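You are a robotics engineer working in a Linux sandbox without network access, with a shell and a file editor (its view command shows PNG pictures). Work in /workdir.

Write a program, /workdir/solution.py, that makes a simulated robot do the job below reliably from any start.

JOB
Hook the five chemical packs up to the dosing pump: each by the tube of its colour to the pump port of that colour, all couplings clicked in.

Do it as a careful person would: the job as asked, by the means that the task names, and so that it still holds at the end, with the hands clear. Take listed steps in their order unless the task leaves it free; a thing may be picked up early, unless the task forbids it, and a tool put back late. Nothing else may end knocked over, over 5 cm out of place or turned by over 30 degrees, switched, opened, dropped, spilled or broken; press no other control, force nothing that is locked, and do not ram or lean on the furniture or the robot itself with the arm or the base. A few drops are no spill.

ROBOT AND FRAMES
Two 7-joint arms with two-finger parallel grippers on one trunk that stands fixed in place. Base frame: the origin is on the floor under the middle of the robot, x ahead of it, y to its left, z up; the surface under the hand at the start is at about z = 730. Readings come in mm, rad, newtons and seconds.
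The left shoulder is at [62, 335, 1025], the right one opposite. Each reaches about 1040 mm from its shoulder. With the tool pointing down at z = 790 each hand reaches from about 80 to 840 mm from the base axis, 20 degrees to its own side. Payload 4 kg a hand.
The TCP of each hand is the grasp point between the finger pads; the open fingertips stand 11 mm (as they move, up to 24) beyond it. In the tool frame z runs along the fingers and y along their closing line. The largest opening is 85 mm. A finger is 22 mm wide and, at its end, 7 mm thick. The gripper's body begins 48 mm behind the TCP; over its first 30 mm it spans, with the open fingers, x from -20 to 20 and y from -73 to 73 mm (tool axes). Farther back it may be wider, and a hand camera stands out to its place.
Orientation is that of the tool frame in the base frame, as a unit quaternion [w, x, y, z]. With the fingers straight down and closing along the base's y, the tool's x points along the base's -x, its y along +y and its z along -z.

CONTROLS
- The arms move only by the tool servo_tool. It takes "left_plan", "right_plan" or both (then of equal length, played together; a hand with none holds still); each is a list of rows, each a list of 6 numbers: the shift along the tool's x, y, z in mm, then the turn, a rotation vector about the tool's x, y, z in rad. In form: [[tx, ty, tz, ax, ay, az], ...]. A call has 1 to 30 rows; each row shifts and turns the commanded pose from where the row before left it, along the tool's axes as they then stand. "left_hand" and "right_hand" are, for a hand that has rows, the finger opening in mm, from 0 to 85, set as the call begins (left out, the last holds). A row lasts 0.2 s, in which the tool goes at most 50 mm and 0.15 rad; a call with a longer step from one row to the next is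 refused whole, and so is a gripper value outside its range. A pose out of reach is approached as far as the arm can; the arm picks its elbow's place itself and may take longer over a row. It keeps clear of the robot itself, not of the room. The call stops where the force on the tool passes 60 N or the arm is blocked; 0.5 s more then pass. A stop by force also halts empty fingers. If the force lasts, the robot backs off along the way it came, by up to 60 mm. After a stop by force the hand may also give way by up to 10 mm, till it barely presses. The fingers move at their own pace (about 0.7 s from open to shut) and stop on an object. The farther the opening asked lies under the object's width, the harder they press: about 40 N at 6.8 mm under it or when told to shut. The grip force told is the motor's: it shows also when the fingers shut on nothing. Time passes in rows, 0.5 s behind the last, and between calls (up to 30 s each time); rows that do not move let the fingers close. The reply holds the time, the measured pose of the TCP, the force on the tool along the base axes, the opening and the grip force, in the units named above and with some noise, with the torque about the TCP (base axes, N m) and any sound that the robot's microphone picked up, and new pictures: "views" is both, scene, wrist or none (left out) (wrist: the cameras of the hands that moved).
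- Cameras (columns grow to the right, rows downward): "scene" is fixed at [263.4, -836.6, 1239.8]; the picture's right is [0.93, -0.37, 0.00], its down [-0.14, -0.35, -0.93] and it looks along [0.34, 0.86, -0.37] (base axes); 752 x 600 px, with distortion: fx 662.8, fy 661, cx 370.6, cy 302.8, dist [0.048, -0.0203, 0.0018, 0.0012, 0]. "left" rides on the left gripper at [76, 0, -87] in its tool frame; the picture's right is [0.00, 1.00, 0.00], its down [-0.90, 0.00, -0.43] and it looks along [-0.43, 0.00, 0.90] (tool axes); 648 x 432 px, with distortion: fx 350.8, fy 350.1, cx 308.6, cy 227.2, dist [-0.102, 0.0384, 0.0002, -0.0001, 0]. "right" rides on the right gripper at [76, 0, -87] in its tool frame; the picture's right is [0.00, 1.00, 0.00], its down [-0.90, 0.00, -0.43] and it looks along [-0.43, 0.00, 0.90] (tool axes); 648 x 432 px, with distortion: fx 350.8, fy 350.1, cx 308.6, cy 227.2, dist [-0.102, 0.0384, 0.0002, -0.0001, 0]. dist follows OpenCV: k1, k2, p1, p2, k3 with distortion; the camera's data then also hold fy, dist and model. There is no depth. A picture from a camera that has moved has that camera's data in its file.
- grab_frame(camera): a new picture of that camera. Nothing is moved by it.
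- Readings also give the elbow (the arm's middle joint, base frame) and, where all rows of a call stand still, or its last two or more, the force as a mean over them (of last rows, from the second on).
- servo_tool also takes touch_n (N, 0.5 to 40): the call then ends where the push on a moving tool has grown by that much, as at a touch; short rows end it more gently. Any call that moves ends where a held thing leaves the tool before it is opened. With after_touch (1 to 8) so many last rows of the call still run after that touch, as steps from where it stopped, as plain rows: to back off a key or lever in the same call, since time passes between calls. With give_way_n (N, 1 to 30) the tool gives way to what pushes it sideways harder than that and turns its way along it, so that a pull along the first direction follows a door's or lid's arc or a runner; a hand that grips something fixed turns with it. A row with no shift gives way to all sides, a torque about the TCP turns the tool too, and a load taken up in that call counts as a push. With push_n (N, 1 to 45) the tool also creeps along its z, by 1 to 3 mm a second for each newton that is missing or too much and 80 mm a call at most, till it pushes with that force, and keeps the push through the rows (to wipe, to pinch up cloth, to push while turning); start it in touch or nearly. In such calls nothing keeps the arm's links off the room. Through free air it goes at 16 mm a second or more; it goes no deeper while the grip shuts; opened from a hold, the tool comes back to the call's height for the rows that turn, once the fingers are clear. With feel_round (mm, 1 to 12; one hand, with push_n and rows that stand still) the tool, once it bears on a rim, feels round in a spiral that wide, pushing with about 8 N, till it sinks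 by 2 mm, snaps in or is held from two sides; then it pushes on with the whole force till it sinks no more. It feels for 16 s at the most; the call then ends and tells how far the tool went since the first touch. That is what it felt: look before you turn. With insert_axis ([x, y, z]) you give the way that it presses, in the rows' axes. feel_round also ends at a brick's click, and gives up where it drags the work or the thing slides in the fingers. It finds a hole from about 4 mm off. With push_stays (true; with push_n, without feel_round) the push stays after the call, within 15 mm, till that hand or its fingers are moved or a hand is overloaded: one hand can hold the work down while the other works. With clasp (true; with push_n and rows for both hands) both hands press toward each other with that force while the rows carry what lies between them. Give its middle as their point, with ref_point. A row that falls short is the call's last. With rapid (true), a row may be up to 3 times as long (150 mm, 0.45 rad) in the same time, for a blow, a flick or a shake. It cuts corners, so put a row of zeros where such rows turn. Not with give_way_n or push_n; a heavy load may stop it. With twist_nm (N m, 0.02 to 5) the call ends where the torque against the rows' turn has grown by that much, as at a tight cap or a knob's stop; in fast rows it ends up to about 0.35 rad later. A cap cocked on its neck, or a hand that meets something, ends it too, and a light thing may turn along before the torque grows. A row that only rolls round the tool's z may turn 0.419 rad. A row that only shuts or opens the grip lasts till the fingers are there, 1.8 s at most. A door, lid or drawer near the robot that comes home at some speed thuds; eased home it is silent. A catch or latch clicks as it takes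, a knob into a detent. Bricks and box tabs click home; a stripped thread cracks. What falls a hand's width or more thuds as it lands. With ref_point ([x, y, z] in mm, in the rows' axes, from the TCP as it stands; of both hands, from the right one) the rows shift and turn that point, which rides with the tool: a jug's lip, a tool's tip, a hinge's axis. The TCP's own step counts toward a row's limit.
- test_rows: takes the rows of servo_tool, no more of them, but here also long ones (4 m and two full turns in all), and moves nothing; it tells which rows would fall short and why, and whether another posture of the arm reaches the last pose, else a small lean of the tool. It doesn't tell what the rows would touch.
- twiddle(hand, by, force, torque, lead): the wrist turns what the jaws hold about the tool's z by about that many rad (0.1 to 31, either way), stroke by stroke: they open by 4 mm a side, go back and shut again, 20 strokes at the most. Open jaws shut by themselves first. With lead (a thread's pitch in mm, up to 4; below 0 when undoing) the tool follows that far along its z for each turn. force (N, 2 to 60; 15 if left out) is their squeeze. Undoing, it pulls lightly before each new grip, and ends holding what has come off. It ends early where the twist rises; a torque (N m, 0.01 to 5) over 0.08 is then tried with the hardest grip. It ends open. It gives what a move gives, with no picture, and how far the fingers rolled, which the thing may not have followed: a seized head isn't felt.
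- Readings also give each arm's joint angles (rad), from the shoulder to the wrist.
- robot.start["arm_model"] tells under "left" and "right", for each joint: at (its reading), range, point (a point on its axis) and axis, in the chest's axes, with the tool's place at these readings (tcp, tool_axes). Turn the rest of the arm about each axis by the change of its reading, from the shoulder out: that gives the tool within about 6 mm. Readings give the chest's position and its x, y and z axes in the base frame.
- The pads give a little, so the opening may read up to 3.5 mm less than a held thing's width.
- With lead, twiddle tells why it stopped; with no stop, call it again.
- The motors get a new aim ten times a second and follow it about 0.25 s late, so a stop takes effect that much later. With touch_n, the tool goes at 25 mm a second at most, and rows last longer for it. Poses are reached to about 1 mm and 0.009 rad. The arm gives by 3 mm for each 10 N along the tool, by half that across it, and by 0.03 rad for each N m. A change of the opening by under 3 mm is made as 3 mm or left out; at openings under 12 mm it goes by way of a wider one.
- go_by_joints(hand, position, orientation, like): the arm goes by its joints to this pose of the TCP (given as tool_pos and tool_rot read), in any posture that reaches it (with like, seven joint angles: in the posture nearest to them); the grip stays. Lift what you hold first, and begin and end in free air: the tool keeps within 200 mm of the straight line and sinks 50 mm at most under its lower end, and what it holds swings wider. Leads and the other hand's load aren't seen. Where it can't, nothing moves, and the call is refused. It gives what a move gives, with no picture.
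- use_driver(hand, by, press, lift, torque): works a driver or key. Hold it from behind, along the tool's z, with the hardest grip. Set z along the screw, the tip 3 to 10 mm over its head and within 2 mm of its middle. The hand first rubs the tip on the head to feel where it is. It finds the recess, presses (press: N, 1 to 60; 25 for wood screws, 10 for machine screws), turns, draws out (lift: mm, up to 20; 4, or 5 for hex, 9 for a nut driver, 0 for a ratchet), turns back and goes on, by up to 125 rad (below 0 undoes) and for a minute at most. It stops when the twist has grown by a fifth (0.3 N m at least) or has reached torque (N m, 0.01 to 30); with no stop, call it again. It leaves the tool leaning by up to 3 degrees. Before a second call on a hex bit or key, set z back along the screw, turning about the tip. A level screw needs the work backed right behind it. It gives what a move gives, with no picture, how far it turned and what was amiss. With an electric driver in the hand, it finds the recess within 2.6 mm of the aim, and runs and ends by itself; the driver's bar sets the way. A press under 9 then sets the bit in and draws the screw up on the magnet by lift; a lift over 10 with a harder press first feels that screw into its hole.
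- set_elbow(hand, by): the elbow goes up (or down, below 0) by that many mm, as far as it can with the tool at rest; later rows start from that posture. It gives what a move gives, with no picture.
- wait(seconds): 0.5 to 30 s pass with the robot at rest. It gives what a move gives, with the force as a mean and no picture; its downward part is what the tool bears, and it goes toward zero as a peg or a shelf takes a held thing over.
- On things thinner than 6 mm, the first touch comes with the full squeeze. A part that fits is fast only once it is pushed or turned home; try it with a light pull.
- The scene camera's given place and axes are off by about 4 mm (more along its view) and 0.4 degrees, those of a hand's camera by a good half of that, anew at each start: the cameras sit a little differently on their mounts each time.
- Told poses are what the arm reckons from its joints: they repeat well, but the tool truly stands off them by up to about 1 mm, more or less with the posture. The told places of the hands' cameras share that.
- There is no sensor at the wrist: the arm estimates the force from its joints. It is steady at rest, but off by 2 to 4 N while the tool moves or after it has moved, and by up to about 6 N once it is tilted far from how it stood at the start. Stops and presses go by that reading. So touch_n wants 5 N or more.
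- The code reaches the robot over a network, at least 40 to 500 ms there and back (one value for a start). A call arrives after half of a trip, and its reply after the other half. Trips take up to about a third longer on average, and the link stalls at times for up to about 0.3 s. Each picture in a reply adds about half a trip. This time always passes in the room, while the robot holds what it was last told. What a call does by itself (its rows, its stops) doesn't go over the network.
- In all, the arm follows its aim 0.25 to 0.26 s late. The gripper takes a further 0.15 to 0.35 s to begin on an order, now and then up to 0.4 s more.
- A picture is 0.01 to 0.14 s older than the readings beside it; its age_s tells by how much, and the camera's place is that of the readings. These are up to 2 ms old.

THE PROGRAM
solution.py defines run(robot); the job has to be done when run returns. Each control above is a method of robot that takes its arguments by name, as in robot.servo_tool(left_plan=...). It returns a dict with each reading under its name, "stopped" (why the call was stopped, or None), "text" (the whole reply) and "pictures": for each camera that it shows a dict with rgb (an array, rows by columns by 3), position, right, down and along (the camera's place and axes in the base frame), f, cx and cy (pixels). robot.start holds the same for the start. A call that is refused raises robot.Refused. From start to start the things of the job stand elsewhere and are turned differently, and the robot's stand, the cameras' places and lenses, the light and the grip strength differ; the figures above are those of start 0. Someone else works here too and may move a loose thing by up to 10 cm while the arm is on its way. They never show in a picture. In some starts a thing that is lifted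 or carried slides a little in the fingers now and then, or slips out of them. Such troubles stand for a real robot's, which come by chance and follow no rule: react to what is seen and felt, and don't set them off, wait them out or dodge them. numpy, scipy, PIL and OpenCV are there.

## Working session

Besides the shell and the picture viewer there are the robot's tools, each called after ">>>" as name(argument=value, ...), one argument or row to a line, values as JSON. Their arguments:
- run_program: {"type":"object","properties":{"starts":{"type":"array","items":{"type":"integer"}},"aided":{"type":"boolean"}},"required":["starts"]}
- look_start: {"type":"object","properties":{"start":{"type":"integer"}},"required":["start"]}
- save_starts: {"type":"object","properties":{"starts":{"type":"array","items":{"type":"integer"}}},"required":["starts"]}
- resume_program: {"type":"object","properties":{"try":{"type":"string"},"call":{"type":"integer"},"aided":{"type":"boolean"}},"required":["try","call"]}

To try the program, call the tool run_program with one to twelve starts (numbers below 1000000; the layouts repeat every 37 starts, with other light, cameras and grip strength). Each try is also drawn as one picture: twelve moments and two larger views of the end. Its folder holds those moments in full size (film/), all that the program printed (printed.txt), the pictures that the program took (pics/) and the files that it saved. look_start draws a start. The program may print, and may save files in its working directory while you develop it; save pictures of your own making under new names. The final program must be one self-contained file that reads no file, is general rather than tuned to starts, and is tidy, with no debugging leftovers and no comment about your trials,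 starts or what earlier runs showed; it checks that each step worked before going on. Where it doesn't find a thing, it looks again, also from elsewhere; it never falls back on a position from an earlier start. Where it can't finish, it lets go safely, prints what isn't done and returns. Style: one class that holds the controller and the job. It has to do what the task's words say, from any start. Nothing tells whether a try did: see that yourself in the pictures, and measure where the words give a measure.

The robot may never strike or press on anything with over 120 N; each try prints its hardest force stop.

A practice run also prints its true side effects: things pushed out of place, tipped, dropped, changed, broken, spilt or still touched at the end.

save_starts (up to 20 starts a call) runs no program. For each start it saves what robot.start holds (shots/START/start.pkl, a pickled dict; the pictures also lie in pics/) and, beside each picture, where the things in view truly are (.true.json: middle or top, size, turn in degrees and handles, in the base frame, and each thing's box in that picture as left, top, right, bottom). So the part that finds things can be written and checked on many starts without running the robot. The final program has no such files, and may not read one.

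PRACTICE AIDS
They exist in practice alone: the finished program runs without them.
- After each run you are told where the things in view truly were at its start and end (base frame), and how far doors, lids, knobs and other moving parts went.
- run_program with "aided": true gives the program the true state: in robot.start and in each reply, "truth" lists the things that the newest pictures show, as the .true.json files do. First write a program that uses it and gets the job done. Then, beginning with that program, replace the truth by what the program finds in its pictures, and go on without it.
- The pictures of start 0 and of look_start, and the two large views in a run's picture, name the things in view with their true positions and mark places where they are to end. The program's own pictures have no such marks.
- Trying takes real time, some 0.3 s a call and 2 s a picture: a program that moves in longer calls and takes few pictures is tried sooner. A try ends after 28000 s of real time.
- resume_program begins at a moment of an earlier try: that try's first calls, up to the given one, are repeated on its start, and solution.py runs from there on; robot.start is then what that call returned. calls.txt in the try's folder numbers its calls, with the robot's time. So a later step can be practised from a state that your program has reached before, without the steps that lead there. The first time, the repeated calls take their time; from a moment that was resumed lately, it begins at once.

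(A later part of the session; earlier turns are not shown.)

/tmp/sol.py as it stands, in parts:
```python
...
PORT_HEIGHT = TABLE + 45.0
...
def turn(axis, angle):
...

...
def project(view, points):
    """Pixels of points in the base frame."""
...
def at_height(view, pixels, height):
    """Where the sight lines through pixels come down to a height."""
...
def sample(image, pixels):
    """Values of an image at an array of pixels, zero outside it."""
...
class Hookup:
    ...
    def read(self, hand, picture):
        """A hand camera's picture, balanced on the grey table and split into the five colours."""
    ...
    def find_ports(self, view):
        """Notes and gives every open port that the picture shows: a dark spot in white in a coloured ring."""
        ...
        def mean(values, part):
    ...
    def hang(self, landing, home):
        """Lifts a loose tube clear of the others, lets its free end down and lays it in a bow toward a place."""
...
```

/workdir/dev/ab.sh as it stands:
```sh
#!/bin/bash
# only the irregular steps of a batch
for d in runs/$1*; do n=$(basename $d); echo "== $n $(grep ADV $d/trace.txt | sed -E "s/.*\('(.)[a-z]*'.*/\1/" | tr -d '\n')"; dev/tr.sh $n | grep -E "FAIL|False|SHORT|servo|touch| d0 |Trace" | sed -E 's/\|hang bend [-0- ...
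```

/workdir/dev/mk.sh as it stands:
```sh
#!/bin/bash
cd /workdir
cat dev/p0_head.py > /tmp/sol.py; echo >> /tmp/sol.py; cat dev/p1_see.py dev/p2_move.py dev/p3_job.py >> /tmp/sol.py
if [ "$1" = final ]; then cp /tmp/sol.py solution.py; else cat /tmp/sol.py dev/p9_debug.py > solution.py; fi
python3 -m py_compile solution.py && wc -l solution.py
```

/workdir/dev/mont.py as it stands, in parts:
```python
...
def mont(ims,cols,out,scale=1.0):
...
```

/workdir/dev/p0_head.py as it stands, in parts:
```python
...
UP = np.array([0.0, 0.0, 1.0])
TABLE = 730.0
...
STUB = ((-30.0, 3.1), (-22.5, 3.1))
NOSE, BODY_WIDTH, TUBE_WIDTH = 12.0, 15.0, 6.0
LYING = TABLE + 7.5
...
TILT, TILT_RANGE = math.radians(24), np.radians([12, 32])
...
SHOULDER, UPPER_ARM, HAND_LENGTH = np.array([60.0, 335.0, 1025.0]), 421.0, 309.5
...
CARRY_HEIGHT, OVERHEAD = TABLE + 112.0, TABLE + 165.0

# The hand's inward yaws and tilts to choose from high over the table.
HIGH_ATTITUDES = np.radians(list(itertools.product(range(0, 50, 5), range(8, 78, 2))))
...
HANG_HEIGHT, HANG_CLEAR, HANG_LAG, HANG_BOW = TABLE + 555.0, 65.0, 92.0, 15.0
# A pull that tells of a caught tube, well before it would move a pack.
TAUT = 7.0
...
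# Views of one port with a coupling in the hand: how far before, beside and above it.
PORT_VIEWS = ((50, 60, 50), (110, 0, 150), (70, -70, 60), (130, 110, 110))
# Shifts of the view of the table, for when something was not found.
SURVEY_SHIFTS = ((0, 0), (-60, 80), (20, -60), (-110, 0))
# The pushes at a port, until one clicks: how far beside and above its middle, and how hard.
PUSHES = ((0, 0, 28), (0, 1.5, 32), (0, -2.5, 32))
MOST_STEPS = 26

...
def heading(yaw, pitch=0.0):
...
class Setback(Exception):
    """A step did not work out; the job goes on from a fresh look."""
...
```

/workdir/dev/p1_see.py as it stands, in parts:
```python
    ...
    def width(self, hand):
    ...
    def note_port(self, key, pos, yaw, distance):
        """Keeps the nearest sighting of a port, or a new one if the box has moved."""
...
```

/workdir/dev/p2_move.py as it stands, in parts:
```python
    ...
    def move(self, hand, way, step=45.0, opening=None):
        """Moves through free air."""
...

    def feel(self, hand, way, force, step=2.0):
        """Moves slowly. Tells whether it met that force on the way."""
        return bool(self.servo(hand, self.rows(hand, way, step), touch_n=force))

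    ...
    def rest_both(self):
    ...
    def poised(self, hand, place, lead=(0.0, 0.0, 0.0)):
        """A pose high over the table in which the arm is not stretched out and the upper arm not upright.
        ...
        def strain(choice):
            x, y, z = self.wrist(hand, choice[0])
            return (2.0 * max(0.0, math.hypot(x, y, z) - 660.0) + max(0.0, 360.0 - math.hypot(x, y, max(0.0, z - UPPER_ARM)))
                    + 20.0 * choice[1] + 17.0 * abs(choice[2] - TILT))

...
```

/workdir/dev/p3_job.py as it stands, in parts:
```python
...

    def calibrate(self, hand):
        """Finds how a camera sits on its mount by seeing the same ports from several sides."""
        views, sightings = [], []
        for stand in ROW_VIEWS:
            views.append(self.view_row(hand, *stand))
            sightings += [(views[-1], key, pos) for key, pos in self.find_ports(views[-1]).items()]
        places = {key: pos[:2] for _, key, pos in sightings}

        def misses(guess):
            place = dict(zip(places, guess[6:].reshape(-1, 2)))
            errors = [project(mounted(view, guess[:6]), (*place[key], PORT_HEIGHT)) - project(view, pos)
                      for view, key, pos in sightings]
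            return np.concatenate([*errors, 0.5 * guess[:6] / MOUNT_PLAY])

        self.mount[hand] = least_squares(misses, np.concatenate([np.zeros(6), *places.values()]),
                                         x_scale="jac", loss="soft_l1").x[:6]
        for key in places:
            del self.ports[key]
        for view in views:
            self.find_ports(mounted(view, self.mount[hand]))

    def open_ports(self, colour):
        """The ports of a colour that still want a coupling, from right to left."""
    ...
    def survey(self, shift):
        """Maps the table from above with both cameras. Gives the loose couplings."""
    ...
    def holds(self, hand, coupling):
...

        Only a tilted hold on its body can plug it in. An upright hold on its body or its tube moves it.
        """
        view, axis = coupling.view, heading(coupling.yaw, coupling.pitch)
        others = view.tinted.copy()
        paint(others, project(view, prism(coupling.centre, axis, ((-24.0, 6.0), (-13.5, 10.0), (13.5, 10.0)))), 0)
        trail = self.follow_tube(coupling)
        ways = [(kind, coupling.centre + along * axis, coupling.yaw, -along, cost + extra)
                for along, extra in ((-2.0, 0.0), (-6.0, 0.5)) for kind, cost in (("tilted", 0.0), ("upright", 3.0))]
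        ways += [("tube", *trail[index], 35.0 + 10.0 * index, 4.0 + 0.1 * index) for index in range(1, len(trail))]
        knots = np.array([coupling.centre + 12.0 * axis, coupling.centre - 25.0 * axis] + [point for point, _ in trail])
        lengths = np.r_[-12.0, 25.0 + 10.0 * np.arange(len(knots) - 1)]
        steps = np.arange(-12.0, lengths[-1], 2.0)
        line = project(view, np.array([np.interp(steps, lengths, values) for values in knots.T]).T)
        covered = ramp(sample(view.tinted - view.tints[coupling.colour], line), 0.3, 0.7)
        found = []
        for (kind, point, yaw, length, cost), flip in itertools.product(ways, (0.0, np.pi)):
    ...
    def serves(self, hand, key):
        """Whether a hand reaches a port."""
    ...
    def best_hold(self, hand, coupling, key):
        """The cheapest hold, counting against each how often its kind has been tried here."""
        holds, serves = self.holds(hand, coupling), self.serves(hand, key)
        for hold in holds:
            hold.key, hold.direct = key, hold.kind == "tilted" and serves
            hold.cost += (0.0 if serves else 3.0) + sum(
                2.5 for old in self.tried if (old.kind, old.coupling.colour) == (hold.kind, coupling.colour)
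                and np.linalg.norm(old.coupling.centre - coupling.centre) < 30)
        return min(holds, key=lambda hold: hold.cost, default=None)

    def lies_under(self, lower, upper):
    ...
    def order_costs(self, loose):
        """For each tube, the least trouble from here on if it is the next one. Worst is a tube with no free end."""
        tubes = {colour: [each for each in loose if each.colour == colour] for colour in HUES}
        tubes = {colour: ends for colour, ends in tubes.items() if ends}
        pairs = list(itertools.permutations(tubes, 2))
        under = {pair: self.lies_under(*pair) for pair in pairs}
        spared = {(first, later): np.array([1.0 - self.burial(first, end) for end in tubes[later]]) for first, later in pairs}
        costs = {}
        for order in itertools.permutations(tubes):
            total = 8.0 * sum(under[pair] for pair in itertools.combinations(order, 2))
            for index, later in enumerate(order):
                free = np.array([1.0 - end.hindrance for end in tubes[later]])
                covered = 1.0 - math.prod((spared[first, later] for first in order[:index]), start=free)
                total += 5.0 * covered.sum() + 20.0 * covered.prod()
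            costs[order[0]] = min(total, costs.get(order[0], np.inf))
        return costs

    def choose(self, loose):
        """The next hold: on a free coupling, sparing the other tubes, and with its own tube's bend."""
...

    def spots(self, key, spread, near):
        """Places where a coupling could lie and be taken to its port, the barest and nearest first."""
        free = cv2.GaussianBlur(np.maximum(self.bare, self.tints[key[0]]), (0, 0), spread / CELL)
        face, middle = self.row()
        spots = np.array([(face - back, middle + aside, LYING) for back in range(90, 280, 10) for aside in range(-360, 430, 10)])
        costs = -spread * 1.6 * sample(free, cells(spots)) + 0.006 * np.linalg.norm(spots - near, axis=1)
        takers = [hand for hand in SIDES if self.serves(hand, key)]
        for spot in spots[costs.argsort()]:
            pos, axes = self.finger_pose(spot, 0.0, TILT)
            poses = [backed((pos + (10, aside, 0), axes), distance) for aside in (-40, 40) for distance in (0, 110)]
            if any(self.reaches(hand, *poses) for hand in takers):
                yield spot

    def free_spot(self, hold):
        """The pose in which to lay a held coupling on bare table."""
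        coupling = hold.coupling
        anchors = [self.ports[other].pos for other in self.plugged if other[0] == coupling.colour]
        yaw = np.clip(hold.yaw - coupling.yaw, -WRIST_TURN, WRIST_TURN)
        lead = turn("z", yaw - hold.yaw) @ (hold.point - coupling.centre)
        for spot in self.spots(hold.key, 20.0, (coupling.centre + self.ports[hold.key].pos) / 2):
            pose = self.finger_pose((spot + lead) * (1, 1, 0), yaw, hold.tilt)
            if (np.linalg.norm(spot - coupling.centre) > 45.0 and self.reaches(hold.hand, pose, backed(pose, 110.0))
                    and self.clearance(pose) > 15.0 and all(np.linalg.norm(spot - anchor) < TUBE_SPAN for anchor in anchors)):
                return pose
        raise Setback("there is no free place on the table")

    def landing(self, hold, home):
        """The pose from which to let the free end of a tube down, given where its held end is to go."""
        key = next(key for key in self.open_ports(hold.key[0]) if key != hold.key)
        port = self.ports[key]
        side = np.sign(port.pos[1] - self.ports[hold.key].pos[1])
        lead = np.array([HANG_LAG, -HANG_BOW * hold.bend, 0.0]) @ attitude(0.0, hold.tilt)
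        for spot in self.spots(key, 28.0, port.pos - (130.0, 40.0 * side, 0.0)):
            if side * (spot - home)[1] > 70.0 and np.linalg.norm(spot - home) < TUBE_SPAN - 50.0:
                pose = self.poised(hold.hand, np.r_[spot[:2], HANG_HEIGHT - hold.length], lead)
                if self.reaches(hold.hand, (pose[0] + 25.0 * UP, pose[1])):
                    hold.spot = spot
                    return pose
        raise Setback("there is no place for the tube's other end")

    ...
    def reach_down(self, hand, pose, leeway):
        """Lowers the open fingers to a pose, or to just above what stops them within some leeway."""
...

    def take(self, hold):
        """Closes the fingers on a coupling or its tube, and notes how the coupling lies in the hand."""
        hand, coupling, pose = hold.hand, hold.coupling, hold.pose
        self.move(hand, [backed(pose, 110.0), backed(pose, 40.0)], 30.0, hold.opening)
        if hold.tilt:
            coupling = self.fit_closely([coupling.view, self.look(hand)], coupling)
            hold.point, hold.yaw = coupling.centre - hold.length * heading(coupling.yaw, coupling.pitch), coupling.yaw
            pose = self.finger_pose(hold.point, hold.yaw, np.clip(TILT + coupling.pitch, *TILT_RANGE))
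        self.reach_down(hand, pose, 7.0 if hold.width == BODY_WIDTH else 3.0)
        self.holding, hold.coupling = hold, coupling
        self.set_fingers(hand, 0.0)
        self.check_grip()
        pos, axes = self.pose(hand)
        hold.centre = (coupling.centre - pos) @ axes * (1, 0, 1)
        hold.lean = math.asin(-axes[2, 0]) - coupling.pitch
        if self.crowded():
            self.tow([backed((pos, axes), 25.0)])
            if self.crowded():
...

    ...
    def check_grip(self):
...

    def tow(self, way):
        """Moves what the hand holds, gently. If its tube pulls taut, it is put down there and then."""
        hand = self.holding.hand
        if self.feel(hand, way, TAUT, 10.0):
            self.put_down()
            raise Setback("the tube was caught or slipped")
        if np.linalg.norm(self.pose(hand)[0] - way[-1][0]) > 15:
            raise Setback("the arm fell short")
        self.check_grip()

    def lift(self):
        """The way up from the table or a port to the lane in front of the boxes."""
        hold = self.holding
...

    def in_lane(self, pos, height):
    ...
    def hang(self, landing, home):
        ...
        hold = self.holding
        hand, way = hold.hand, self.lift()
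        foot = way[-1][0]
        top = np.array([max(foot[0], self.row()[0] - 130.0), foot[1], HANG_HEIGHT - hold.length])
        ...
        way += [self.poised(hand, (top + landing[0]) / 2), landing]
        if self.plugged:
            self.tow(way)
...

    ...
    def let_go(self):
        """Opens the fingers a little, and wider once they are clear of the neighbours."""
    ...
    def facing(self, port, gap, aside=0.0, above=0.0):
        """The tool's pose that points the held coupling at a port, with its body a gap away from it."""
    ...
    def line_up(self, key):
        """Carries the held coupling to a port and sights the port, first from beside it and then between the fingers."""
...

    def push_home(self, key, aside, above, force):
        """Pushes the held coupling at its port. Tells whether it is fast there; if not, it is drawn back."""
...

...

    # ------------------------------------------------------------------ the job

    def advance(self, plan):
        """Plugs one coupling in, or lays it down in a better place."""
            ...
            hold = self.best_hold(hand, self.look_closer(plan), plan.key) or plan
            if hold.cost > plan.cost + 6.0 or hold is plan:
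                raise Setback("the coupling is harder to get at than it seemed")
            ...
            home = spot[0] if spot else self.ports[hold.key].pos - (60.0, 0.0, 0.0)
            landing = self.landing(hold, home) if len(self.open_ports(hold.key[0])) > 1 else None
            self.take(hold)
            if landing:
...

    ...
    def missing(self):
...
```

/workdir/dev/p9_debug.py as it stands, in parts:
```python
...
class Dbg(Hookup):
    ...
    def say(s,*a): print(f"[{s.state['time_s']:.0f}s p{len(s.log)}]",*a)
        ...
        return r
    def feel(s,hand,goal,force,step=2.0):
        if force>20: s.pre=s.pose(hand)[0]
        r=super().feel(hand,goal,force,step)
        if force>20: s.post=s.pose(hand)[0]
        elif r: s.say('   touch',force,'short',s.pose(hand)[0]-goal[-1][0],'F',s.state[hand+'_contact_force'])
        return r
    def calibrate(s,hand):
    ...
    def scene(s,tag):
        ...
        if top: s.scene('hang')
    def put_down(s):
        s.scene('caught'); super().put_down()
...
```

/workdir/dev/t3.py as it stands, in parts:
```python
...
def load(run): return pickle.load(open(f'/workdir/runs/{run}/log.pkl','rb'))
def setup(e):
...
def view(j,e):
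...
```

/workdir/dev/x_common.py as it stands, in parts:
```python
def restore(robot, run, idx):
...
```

View /workdir/v/a.png

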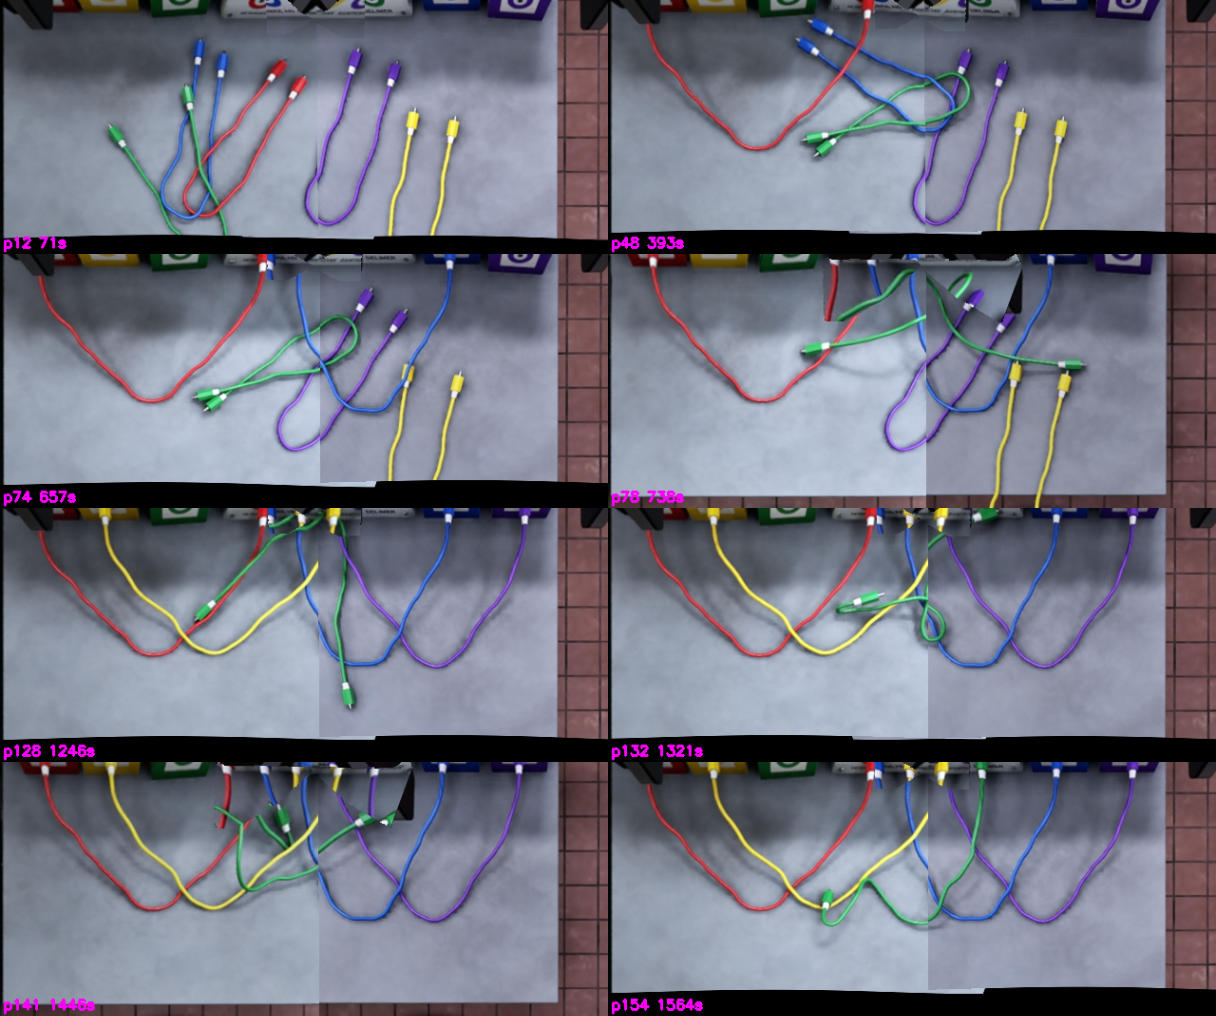

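```bash
cd /workdir; python3 dev/mont.py runs/019_start12 "[135,136,137,154,163,164]" 3 0.65; python3 - <<'EOF'
import sys,glob,re; sys.path.insert(0,'/workdir/dev')
from t3 import *
for run in sorted(glob.glob('runs/019_start*')):
    S=pickle.load(open(run+'/shots.pkl','rb')); tr=open(run+'/trace.txt').read(); out=[]
    L=load(run[5:])
    for s in S:
        if 'hang' not in s['tag']: continue
        p=int(s['tag'].split()[0][1:]); t=s['truth']; t=t['things'] if isinstance(t,dict) else t
        m=re.search(rf'p{p}\]\s+hang.*yaw (-?\d+) tilt (\d+) spot \[(.*)\]',tr); spot=np.array(m[3].split(),float); h=L[p-1]['hold']
        T=[a for a in t if a['name']==h['key'][0]+' coupling' and a['centre'][2]<1000]
        if T and h['kind']=='tilted':
            d=(np.array(T[0]['centre'])-spot)@turn('z',math.radians(int(m[1]))); out.append(f"t{m[2]}({d[0]:.0f},{d[1]:.0f},{d[2]:.0f})")
    print(run[5:],' '.join(out))
EOF
```

```text
019_start1 t76(20,49,102) t42(22,-8,60) t54(19,-5,80) t48(12,-18,72) t76(22,-16,96)
019_start10 t48(13,35,78) t56(18,-16,80) t76(25,5,96) t52(17,5,76) t64(35,-11,84)
019_start11 t74(29,1,96) t42(12,-35,70) t76(40,7,84) t76(23,5,95) t24(4,16,46)
019_start12 t48(6,-38,78) t28(23,-5,56) t76(35,-8,96) t76(29,6,92) t76(17,8,96) t40(14,20,60) t76(93,-20,116) t76(22,14,192)
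019_start13 t38(2,-20,66) t48(23,2,72) t38(9,2,64) t76(8,52,92) t40(10,66,48) t70(32,14,88)
019_start14 t46(40,48,62) t58(20,-4,82) t76(34,-16,88) t76(30,-6,96) t76(39,3,91)
019_start8 t40(33,-17,54) t76(25,-3,99) t60(36,-21,82) t36(-6,-131,52) t76(52,-3,94)
019_start9 t58(20,29,84) t38(11,-4,62) t42(22,22,70) t42(16,-4,70) t54(6,7,86) t36(-3,5,72) t48(11,-9,74)
```

View /workdir/v/a.png

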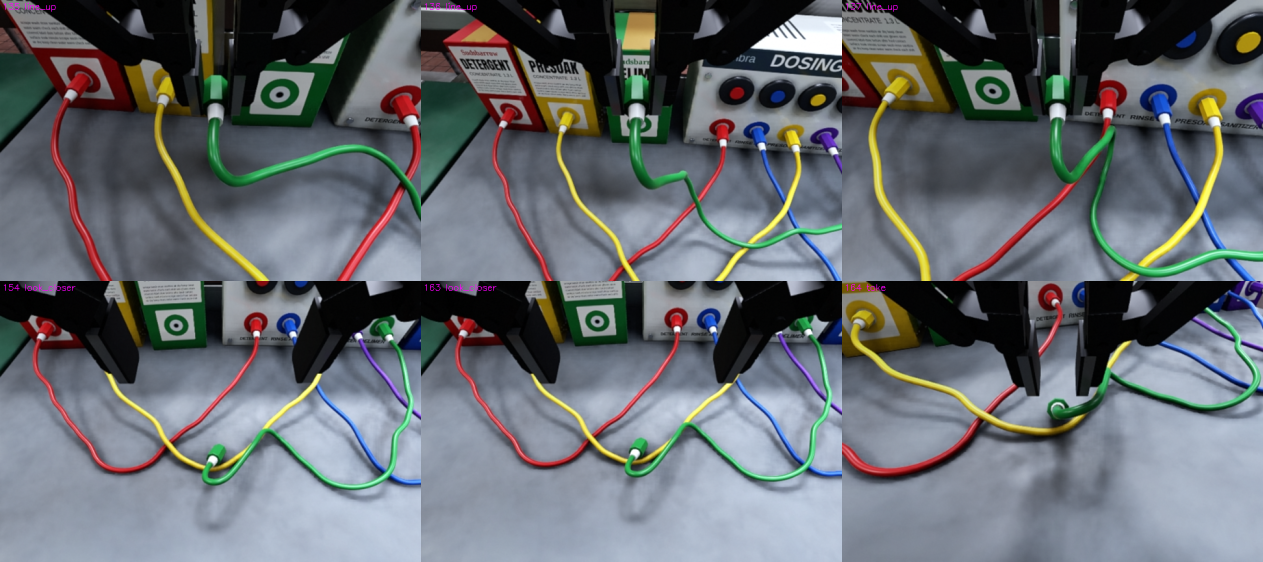

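```bash
cd /workdir; python3 - <<'EOF'
import sys; sys.path.insert(0,'/workdir/dev')
from t3 import *
L=load('019_start12')
for i in (135,137,138):
    e=L[i]; j=setup(e); v=view(j,e)
    print(i,{k[1]:(p.pos,round(p.distance)) for k,p in j.ports.items() if k[0]=='green'})
    fp=j.fit_port
    def f(view,c,pos,yaw):
        r=fp(view,c,pos,yaw); print('  fit',c,pos,r); return r
    j.fit_port=f; print(j.find_ports(v))
last=None
for i,e in enumerate(L):
    p=e['ports'].get(('green','pump'))
    if p is not None and (last is None or np.linalg.norm(p.pos-last)>8): print(i,e['tag'],p.pos,p.distance); last=p.pos
EOF
```

```text
135 {'pack': (array([729.3, 157.9, 775. ]), 298), 'pump': (array([ 738., -163.,  775.]), 279)}
{}
137 {'pack': (array([729.3, 157.9, 775. ]), 298), 'pump': (array([ 738., -163.,  775.]), 279)}
{}
138 {'pack': (array([729.3, 157.9, 775. ]), 298), 'pump': (array([ 738., -163.,  775.]), 279)}
{}
0 view_row [ 724.5 -158.9  775. ] 569.6607063436109
1 view_row [ 721.4 -151.   775. ] 481.4951511213034
6 view_row [ 723.8 -159.2  775. ] 396.226191713798
35 line_up [ 734.2 -159.1  775. ] inf
47 survey [ 723.9 -153.8  775. ] 559.5920202157897
62 survey [ 735.1 -159.8  775. ] 567.2701681864228
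```

```bash
cd /workdir; python3 - <<'EOF'
import sys; sys.path.insert(0,'/workdir/dev')
from t3 import *
L=load('019_start12')
for i in (135,137):
    e=L[i]; j=setup(e); view_=v=view(j,e); P=j.ports['green','pack'].pos; px=project(v,P[None])[0]; print(px)
    smooth = cv2.GaussianBlur(v.value, (0, 0), 0.8)
    dip = cv2.GaussianBlur(cv2.morphologyEx(smooth, cv2.MORPH_BLACKHAT, np.ones((19, 19))), (0, 0), 1.5)
    rows, columns = np.nonzero((dip == cv2.dilate(dip, np.ones((5, 5)))) & (dip > 0.12))
    k=np.argsort(np.hypot(columns-px[0],rows-px[1]))[:2]
    for q in k:
        r,c=rows[q],columns[q]; print(' ',c,r,dip[r,c],'tinted',v.tinted[r,c],v.value[r,c],v.saturation[r,c],cv2.imdecode(e['pic']['jpg'],1)[r,c])
        spots=at_height(v,[[c,r]],PORT_HEIGHT); angles = np.arange(12) * np.pi / 6; circle = np.c_[0 * angles, np.cos(angles), np.sin(angles)]
        ring, disc, rim = (project(v, spots[:, None] + radius * circle) for radius in (13.8, 6.0, 22.0)); t=v.tints['green']
        print('   ',spots,sample(v.clear,ring).mean(),[sample(t,a).mean() for a in (ring,disc,rim)])
im=cv2.imdecode(e['pic']['jpg'],1)[:,:,::-1]; x,y=px.astype(int); cv2.imwrite('v/a.png',cv2.resize(im[y-50:y+50,x-70:x+70],None,fx=4,fy=4))
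EOF
```

```text
[216.8 286. ]
  217 286 1.2887353 tinted 0.0 0.019026069 0.4340267 [1 2 2]
    [[729.3 158.1 775. ]] 0.5364583 [np.float32(1.0), np.float32(0.0), np.float32(0.0)]
  216 269 0.8093373 tinted 1.0 0.5709411 0.927739 [ 4 60 21]
    [[713.3 158.6 775. ]] 1.0 [np.float32(0.41403115), np.float32(0.43587673), np.float32(0.68647665)]
[416.  291.3]
  416 291 1.1601409 tinted 0.0 0.023480058 0.25736636 [3 2 3]
    [[729.  157.8 775. ]] 0.48958334 [np.float32(1.0), np.float32(0.0), np.float32(0.0)]
  423 278 0.7363392 tinted 1.0 0.5258295 0.9415535 [ 3 59 17]
    [[715.3 158.  775. ]] 0.8125 [np.float32(0.21182686), np.float32(0.38090238), np.float32(0.6590221)]
```

```bash
cd /workdir; python3 - <<'EOF'
import sys; sys.path.insert(0,'/workdir/dev')
from t3 import *; from mont import *
L=load('019_start12'); ims=[]
for i in (135,15):
    e=L[i]; j=setup(e); v=view(j,e); im=cv2.imdecode(e['pic']['jpg'],1)[:,:,::-1].copy(); im[cv2.Canny((v.clear*255).astype(np.uint8),50,100)>0]=(255,0,255); ims.append(im[::-1,::-1].copy())
mont(ims,2,'v/a.png',0.8)
EOF
```

```text
(no output)
```

View /workdir/v/a.png

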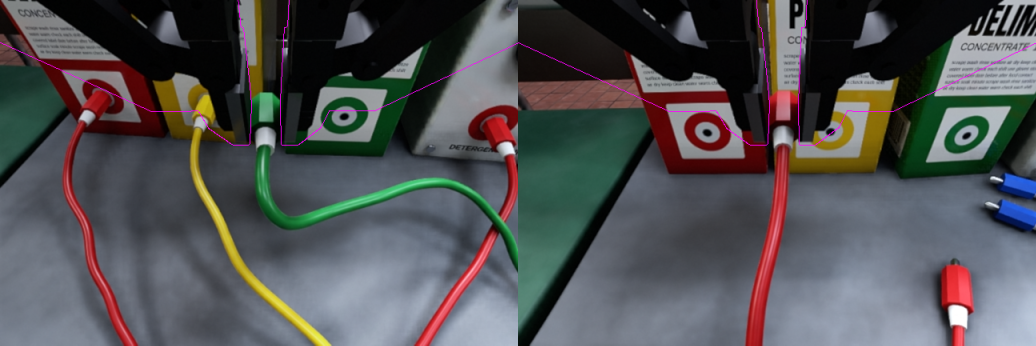

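```bash
cd /workdir; cat > dev/ed.py <<'EOF'
def sub(path, old, new, count=1):
    s=open(path).read(); assert old in s, (path, old[:60]); open(path,'w').write(s.replace(old,new,count))
def block(path, start, end, new):
    s=open(path).read(); i=s.index(start); k=s.index(end,i); open(path,'w').write(s[:i]+new+s[k:])
H='dev/p0_head.py'; M='dev/p2_move.py'; J='dev/p3_job.py'; S='dev/p1_see.py'; D='dev/p9_debug.py'
EOF
python3 - <<'EOF'
import sys; sys.path.insert(0,'dev')
from ed import *
block(H,'# The hand\'s inward yaws','# A pull that tells','''# The hand's inward yaws and tilts to choose from high over the table, and the tilt that sheds other tubes best.
HIGH_ATTITUDES, HIGH_TILT = np.radians(list(itertools.product(range(0, 50, 5), range(8, 78, 2)))), math.radians(48)

# A tube that hangs from the fingers: the height at which it turns down, how far the fingers are
# ahead of that place and over it, and how far the free end is over the table and toward the tube's bend.
HANG_HEIGHT, HANG_LEAD, HANG_RISE, HANG_CLEAR, HANG_BOW = TABLE + 525.0, 100.0, 30.0, 65.0, 15.0
''')
sub(H,"PORT_VIEWS = ((50, 60, 50), (110, 0, 150), (70, -70, 60), (130, 110, 110))","PORT_VIEWS = ((55, 60, 70), (70, -70, 90), (110, 45, 160), (130, 110, 130))")
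block(H,'# The pushes at a port','MOST_STEPS','''# A coupling may pivot in the fingers. The nose is lowered by these angles for each new approach
# to a port, and by these from push to push while it is jammed in the port's mouth.
APPROACHES, ROCKS, PUSH = np.radians([0, 0, 9]), np.radians([5, -10, 15]), 30.0
''')
sub(H,"NOSE, BODY_WIDTH","NOSE, SPIGOT, BODY_WIDTH"); sub(H,"= 12.0, 15.0, 6.0","= 12.0, 18.0, 15.0, 6.0")
sub(M,"max(0.0, 360.0 - math.hypot(x, y, max(0.0, z - UPPER_ARM)))\n                    + 20.0 * choice[1] + 17.0 * abs(choice[2] - TILT))","max(0.0, 350.0 - math.hypot(x, y, max(0.0, z - UPPER_ARM)))\n                    + 30.0 * choice[1] + 17.0 * abs(choice[2] - HIGH_TILT))")
sub(J,"lead = np.array([HANG_LAG, -HANG_BOW * hold.bend, 0.0])","lead = np.array([HANG_LEAD, -HANG_BOW * hold.bend, HANG_RISE])")
sub(J,"((-2.0, 0.0), (-6.0, 0.5))","((-3.5, 0.0), (-7.0, 0.5))")
sub(J,"total = 8.0 * sum(under","total = 10.0 * sum(under")
sub(J,'''            hold.cost += (0.0 if serves else 3.0) + sum(
                2.5 for old in self.tried if (old.kind, old.coupling.colour) == (hold.kind, coupling.colour)
                and np.linalg.norm(old.coupling.centre - coupling.centre) < 30)
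        return min(holds, key=lambda hold: hold.cost, default=None)
''','''            hold.cost += (0.0 if serves else 3.0) + 2.5 * self.tried_on(coupling).count(hold.kind)
        return min(holds, key=lambda hold: hold.cost, default=None)

    def tried_on(self, coupling):
        """The kinds of hold that have failed on a coupling where it lies."""
        return [old.kind for old in self.tried if old.coupling.colour == coupling.colour
                and np.linalg.norm(old.coupling.centre - coupling.centre) < 30]
''')
sub(J,'''    def spots(self, key, spread, near):
        """Places where a coupling could lie and be taken to its port, the barest and nearest first."""''','''    def spots(self, key, spread, near, any_hand=False):
        """Places where a coupling could lie and be taken to its port, the barest and nearest first."""''')
sub(J,"if self.serves(hand, key)]","if any_hand or self.serves(hand, key)]")
sub(J,'''        """The pose in which to lay a held coupling on bare table."""''','''        """The pose in which to lay a held coupling on bare table. A loose tube is not taken far by the tube itself."""''')
sub(J,'''        for spot in self.spots(hold.key, 20.0, (coupling.centre + self.ports[hold.key].pos) / 2):
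''','''        nearby = hold.kind == "tube" and not anchors
        near = coupling.centre if nearby else (coupling.centre + self.ports[hold.key].pos) / 2
        for spot in self.spots(hold.key, 20.0, near, nearby):
''')
sub(J,'''        self.reach_down(hand, pose, 7.0 if hold.width == BODY_WIDTH else 3.0)
''','''        if hold.kind == "tube":
            self.reach_down(hand, (pose[0] - 1.5 * UP, pose[1]), 4.5)
        else:
            self.reach_down(hand, pose, 7.0)
''')
block(J,'    def tow(','    def lift(','''    def tow(self, way):
        """Moves what the hand holds, gently. If a pull on it lasts, it is put down there and then."""
        hand = self.holding.hand
        for pose in way:
            if all(self.feel(hand, [pose], TAUT, 10.0) for _ in range(2)):
                self.put_down()
                raise Setback("the tube is caught")
            self.check_grip()
            if np.linalg.norm(self.pose(hand)[0] - pose[0]) > 15:
                raise Setback("the arm fell short")

''')
block(J,'''        hand, way = hold.hand, self.lift()
        foot''','''        if self.plugged:''','''        hand, (pos, axes) = hold.hand, self.pose(hold.hand)
        edge = self.in_lane(self.ports[hold.key].pos, 0.0)[0]
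        way = [(np.array([min(pos[0], edge), pos[1], pos[2] + 40.0]), axes)]
        way += [self.poised(hand, np.array([edge + 25.0, pos[1], height]))
                for height in np.linspace(CARRY_HEIGHT, HANG_HEIGHT + HANG_RISE, 4)]
        way += [self.poised(hand, (way[-1][0] + landing[0]) / 2), landing]
''')
sub(J,"np.r_[spot[:2], HANG_HEIGHT - hold.length]","np.r_[spot[:2], HANG_HEIGHT]")
block(J,'    def push_home(','    # ------------------------------------------------------------------ the job','''    def push_home(self, key):
        """Pushes the held coupling in, rocking it if it jams. Tells whether it is fast; if not, it is drawn back."""
        hand, centre, port = self.holding.hand, self.holding.centre, self.ports[key]
        inward, across = heading(port.yaw), heading(port.yaw + np.pi / 2)
        for gap in (25.0, 15.0):
            self.move(hand, [self.facing(port, gap)], 5.0)
        clicks = self.heard.count("snap")
        self.feel(hand, [self.facing(port, -40.0)], PUSH)
        for angle in ROCKS:
            if self.heard.count("snap") > clicks:
                break
            pos, axes = self.pose(hand)
            mouth, rock = pos + axes @ centre + SPIGOT * inward, Rotation.from_rotvec(angle * across).as_matrix()
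            pos, axes = mouth + rock @ (pos - mouth), rock @ axes
            self.feel(hand, [(pos, axes), (pos + 20.0 * inward, axes)], PUSH)
        pos, axes = self.pose(hand)
        gap = (port.pos - pos - axes @ centre) @ inward - NOSE
        self.note_port(key, port.pos - min(gap, 0.0) * inward, port.yaw, 0.0)
        return self.heard.count("snap") > clicks or self.feel(hand, [(pos - 30.0 * inward, axes)], 15.0, 4.0)

    def plug(self, key):
        lean = self.holding.lean
        for angle in APPROACHES:
            self.holding.lean = lean - angle
            if self.line_up(key) and self.push_home(key):
                self.plugged.add(key)
                self.let_go()
                return
        raise Setback("the coupling does not go in")

''')
sub(J,'''            if hold.cost > plan.cost + 6.0 or hold is plan:''','''            if hold is plan or hold.cost > plan.cost + 6.0 and not self.tried_on(plan.coupling):''')
sub(J,'''            landing = self.landing(hold, home) if len(self.open_ports(hold.key[0])) > 1 else None
''','''            loose = len(self.open_ports(hold.key[0])) > 1
            far = hold.direct or np.linalg.norm(home - hold.pose[0]) > 150.0
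            landing = self.landing(hold, home) if loose and far and hold.kind != "tube" else None
''')
block(D,"    def feel(","    def calibrate","""    def feel(s,hand,goal,force,step=2.0):
        r=super().feel(hand,goal,force,step)
        if force>20: s.post.append((s.pose(hand)[0]+s.pose(hand)[1]@s.holding.centre))
        elif r: s.say('   touch',force,'short',s.pose(hand)[0]-goal[-1][0],'F',s.state[hand+'_contact_force'])
        return r
""")
block(D,"    def push_home(","    def take","""    def push_home(s,key):
        port=Record(**vars(s.ports[key])); s.post=[]
        r=super().push_home(key); n=turn('z',port.yaw)
        s.say('  PUSH (%d)'%len(s.post),r,'end',*[np.round((p-port.pos)@n+(NOSE,0,0)).astype(int) for p in s.post]); return r
""")
sub(D,"    def put_down(s):","""    def check_grip(s):
        try: super().check_grip()
        except Setback: s.say('   grip',s.width(s.holding.hand),s.pose(s.holding.hand)[0]); s.scene('grip'); raise
    def put_down(s):""")
EOF
sed -i 's/s\/True snap end.\*\\\]\$\/ok\/;/s\/PUSH 1 True end \\[[^]]*\\]\/ok\/;/' dev/tr.sh; sed -i 's/FAIL|False|SHORT/FAIL|PUSH|SHORT/' dev/ab.sh; grep -o "PUSH[^;]*;" dev/tr.sh; dev/mk.sh
cat > dev/rs.sh <<'EOF'
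#!/bin/bash
# rs.sh run idx : debug solution that resumes the work loop from the survey whose first picture is idx
cd /workdir; dev/mk.sh >/dev/null; cat dev/x_common.py >> solution.py
cat >> solution.py <<EOT
def run(robot):
    import sys; real=sys.stdout; sys.stdout=open('trace.txt','w',buffering=1)
    j=restore(robot,'$1',$2); j.state['pictures']={}
    for k in range(${3:-6}):
        if not j.missing(): break
        try: j.advance(j.choose(j.survey((0,0))))
        except Setback as e: print('Trying again:',e); j.rest_both()
        except Exception: traceback.print_exc(file=sys.stdout); break
    j.say('END',len(j.plugged)); pickle.dump(j.log,open('log.pkl','wb')); pickle.dump(j.shots,open('shots.pkl','wb')); sys.stdout=real
EOT
python3 - <<EOT
import pickle,sys
sys.path.insert(0,'/workdir')
from solution import *
t=pickle.load(open('runs/$1/log.pkl','rb'))[$2]['st']['time_s']
print([l.strip() for l in open('runs/$1/calls.txt') if l[0].isdigit() and abs(float(l.split()[1])-t)<0.06])
EOT
EOF
chmod +x dev/rs.sh; dev/rs.sh 019_start12 152
```

```text
PUSH 1 True end \[[^]]*\]/ok/;
1215 solution.py
['624 1564.3 s servo_tool']
```

>>> resume_program(
  try="runs/019_start12",
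  call=624,
  aided=true,
)

```text
start 12: the program ran to its end; ended at 1921 s after 174 calls; force stops 2, the hardest at 70 N; side effects: none; picture: runs/023_start12/film.png
truly, at the start (base frame, mm): red tube middle [511.0, 71.0, 737.0]; red coupling middle [642.0, 4.0, 737.0], turned 52.0 degrees; red coupling middle [616.0, -29.0, 738.0], turned 58.0 degrees; yellow tube middle [412.0, -211.0, 733.0]; yellow coupling middle [560.0, -209.0, 737.0], turned 78.0 degrees; yellow coupling middle [547.0, -272.0, 737.0], turned 78.0 degrees; green tube middle [438.0, 144.0, 736.0]; green coupling middle [540.0, 257.0, 737.0], turned 124.0 degrees; green coupling middle [599.0, 145.0, 742.0], turned 100.0 degrees; blue tube middle [520.0, 134.0, 735.0]; blue coupling middle [672.0, 127.0, 737.0], turned 83.0 degrees; blue coupling middle [652.0, 91.0, 737.0], turned 82.0 degrees; purple tube middle [507.0, -104.0, 733.0]; purple coupling middle [655.0, -119.0, 737.0], turned 72.0 degrees; purple coupling middle [635.0, -180.0, 737.0], turned 72.0 degrees
truly, at the end (base frame, mm): red tube middle [602.0, 199.0, 751.0]; red coupling middle [719.0, 360.0, 773.0], turned 91.0 degrees; red coupling middle [725.0, 38.0, 775.0], turned 89.0 degrees; yellow tube middle [481.0, -81.0, 733.0]; yellow coupling middle [519.0, 143.0, 737.0], turned 159.0 degrees; yellow coupling middle [624.0, -256.0, 737.0], turned 52.0 degrees; green tube middle [451.0, 61.0, 737.0]; green coupling middle [560.0, 127.0, 738.0], turned -42.0 degrees; green coupling middle [600.0, 83.0, 738.0], turned -90.0 degrees; blue tube middle [603.0, -135.0, 764.0]; blue coupling middle [725.0, -269.0, 775.0], turned 89.0 degrees; blue coupling middle [725.0, -12.0, 775.0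], turned -100.0 degrees; purple tube middle [544.0, -163.0, 744.0]; purple coupling middle [725.0, -112.0, 775.0], turned 90.0 degrees; purple coupling middle [587.0, -342.0, 737.0], turned 32.0 degrees; dosing pump middle [790.0, -62.0, 815.0], turned -90.0 degrees
truly, parts that move: waffle iron lid turns from 0 (shut) to 100 (open) degrees: 100 at the start, 100 to 100 on the way, 100 at the end; dough press lever turns from 0 (shut) to 66 (open) degrees: -0 at the start, -0 to -0 on the way, -0 at the end
```

```bash
cd /workdir; dev/tr.sh 023_start12 | cut -c1-250
```

```text
[1560s p2] R blue pack tube [707 -48] c4.4 |take tilted d1 y16 o28 c0.1 w14 p0.0|hang bend 0.0 side 1.0 yaw 0 tilt 74 spot [647 47 737]| ok
[1650s p9] R blue pump tilted [619 -11] c4.1 |take tilted d1 y53 o24 c2.6 w15 p-3.8|ok
[1697s p16] L red pump tube [494 120] c4.4 |take tube d0 y-82 o19 c4.4 w4.5 p-0.4 
[1745s p20] L red pump tilted [596 56] c0.2 |take tilted d1 y-55 o28 c0.2 w14 p-9.6|ok
[1790s p27] L green pack tube [524 109] c5.0 |take tube d0 y93 o19 c5.1 w3.8 p0.1|touch 6.0 [0.2 0.3 4.6]
[1836s p31] R purple pump tilted [655 -123] c0.1 |take tilted d1 y-20 o28 c0.1 w14 p0.0|hang bend -1.0 side -1.0 yaw 0 tilt 48 spot [587 -342 737]| ok|END 5
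```

```bash
cd /workdir; dev/mk.sh
```

```text
1215 solution.py
```

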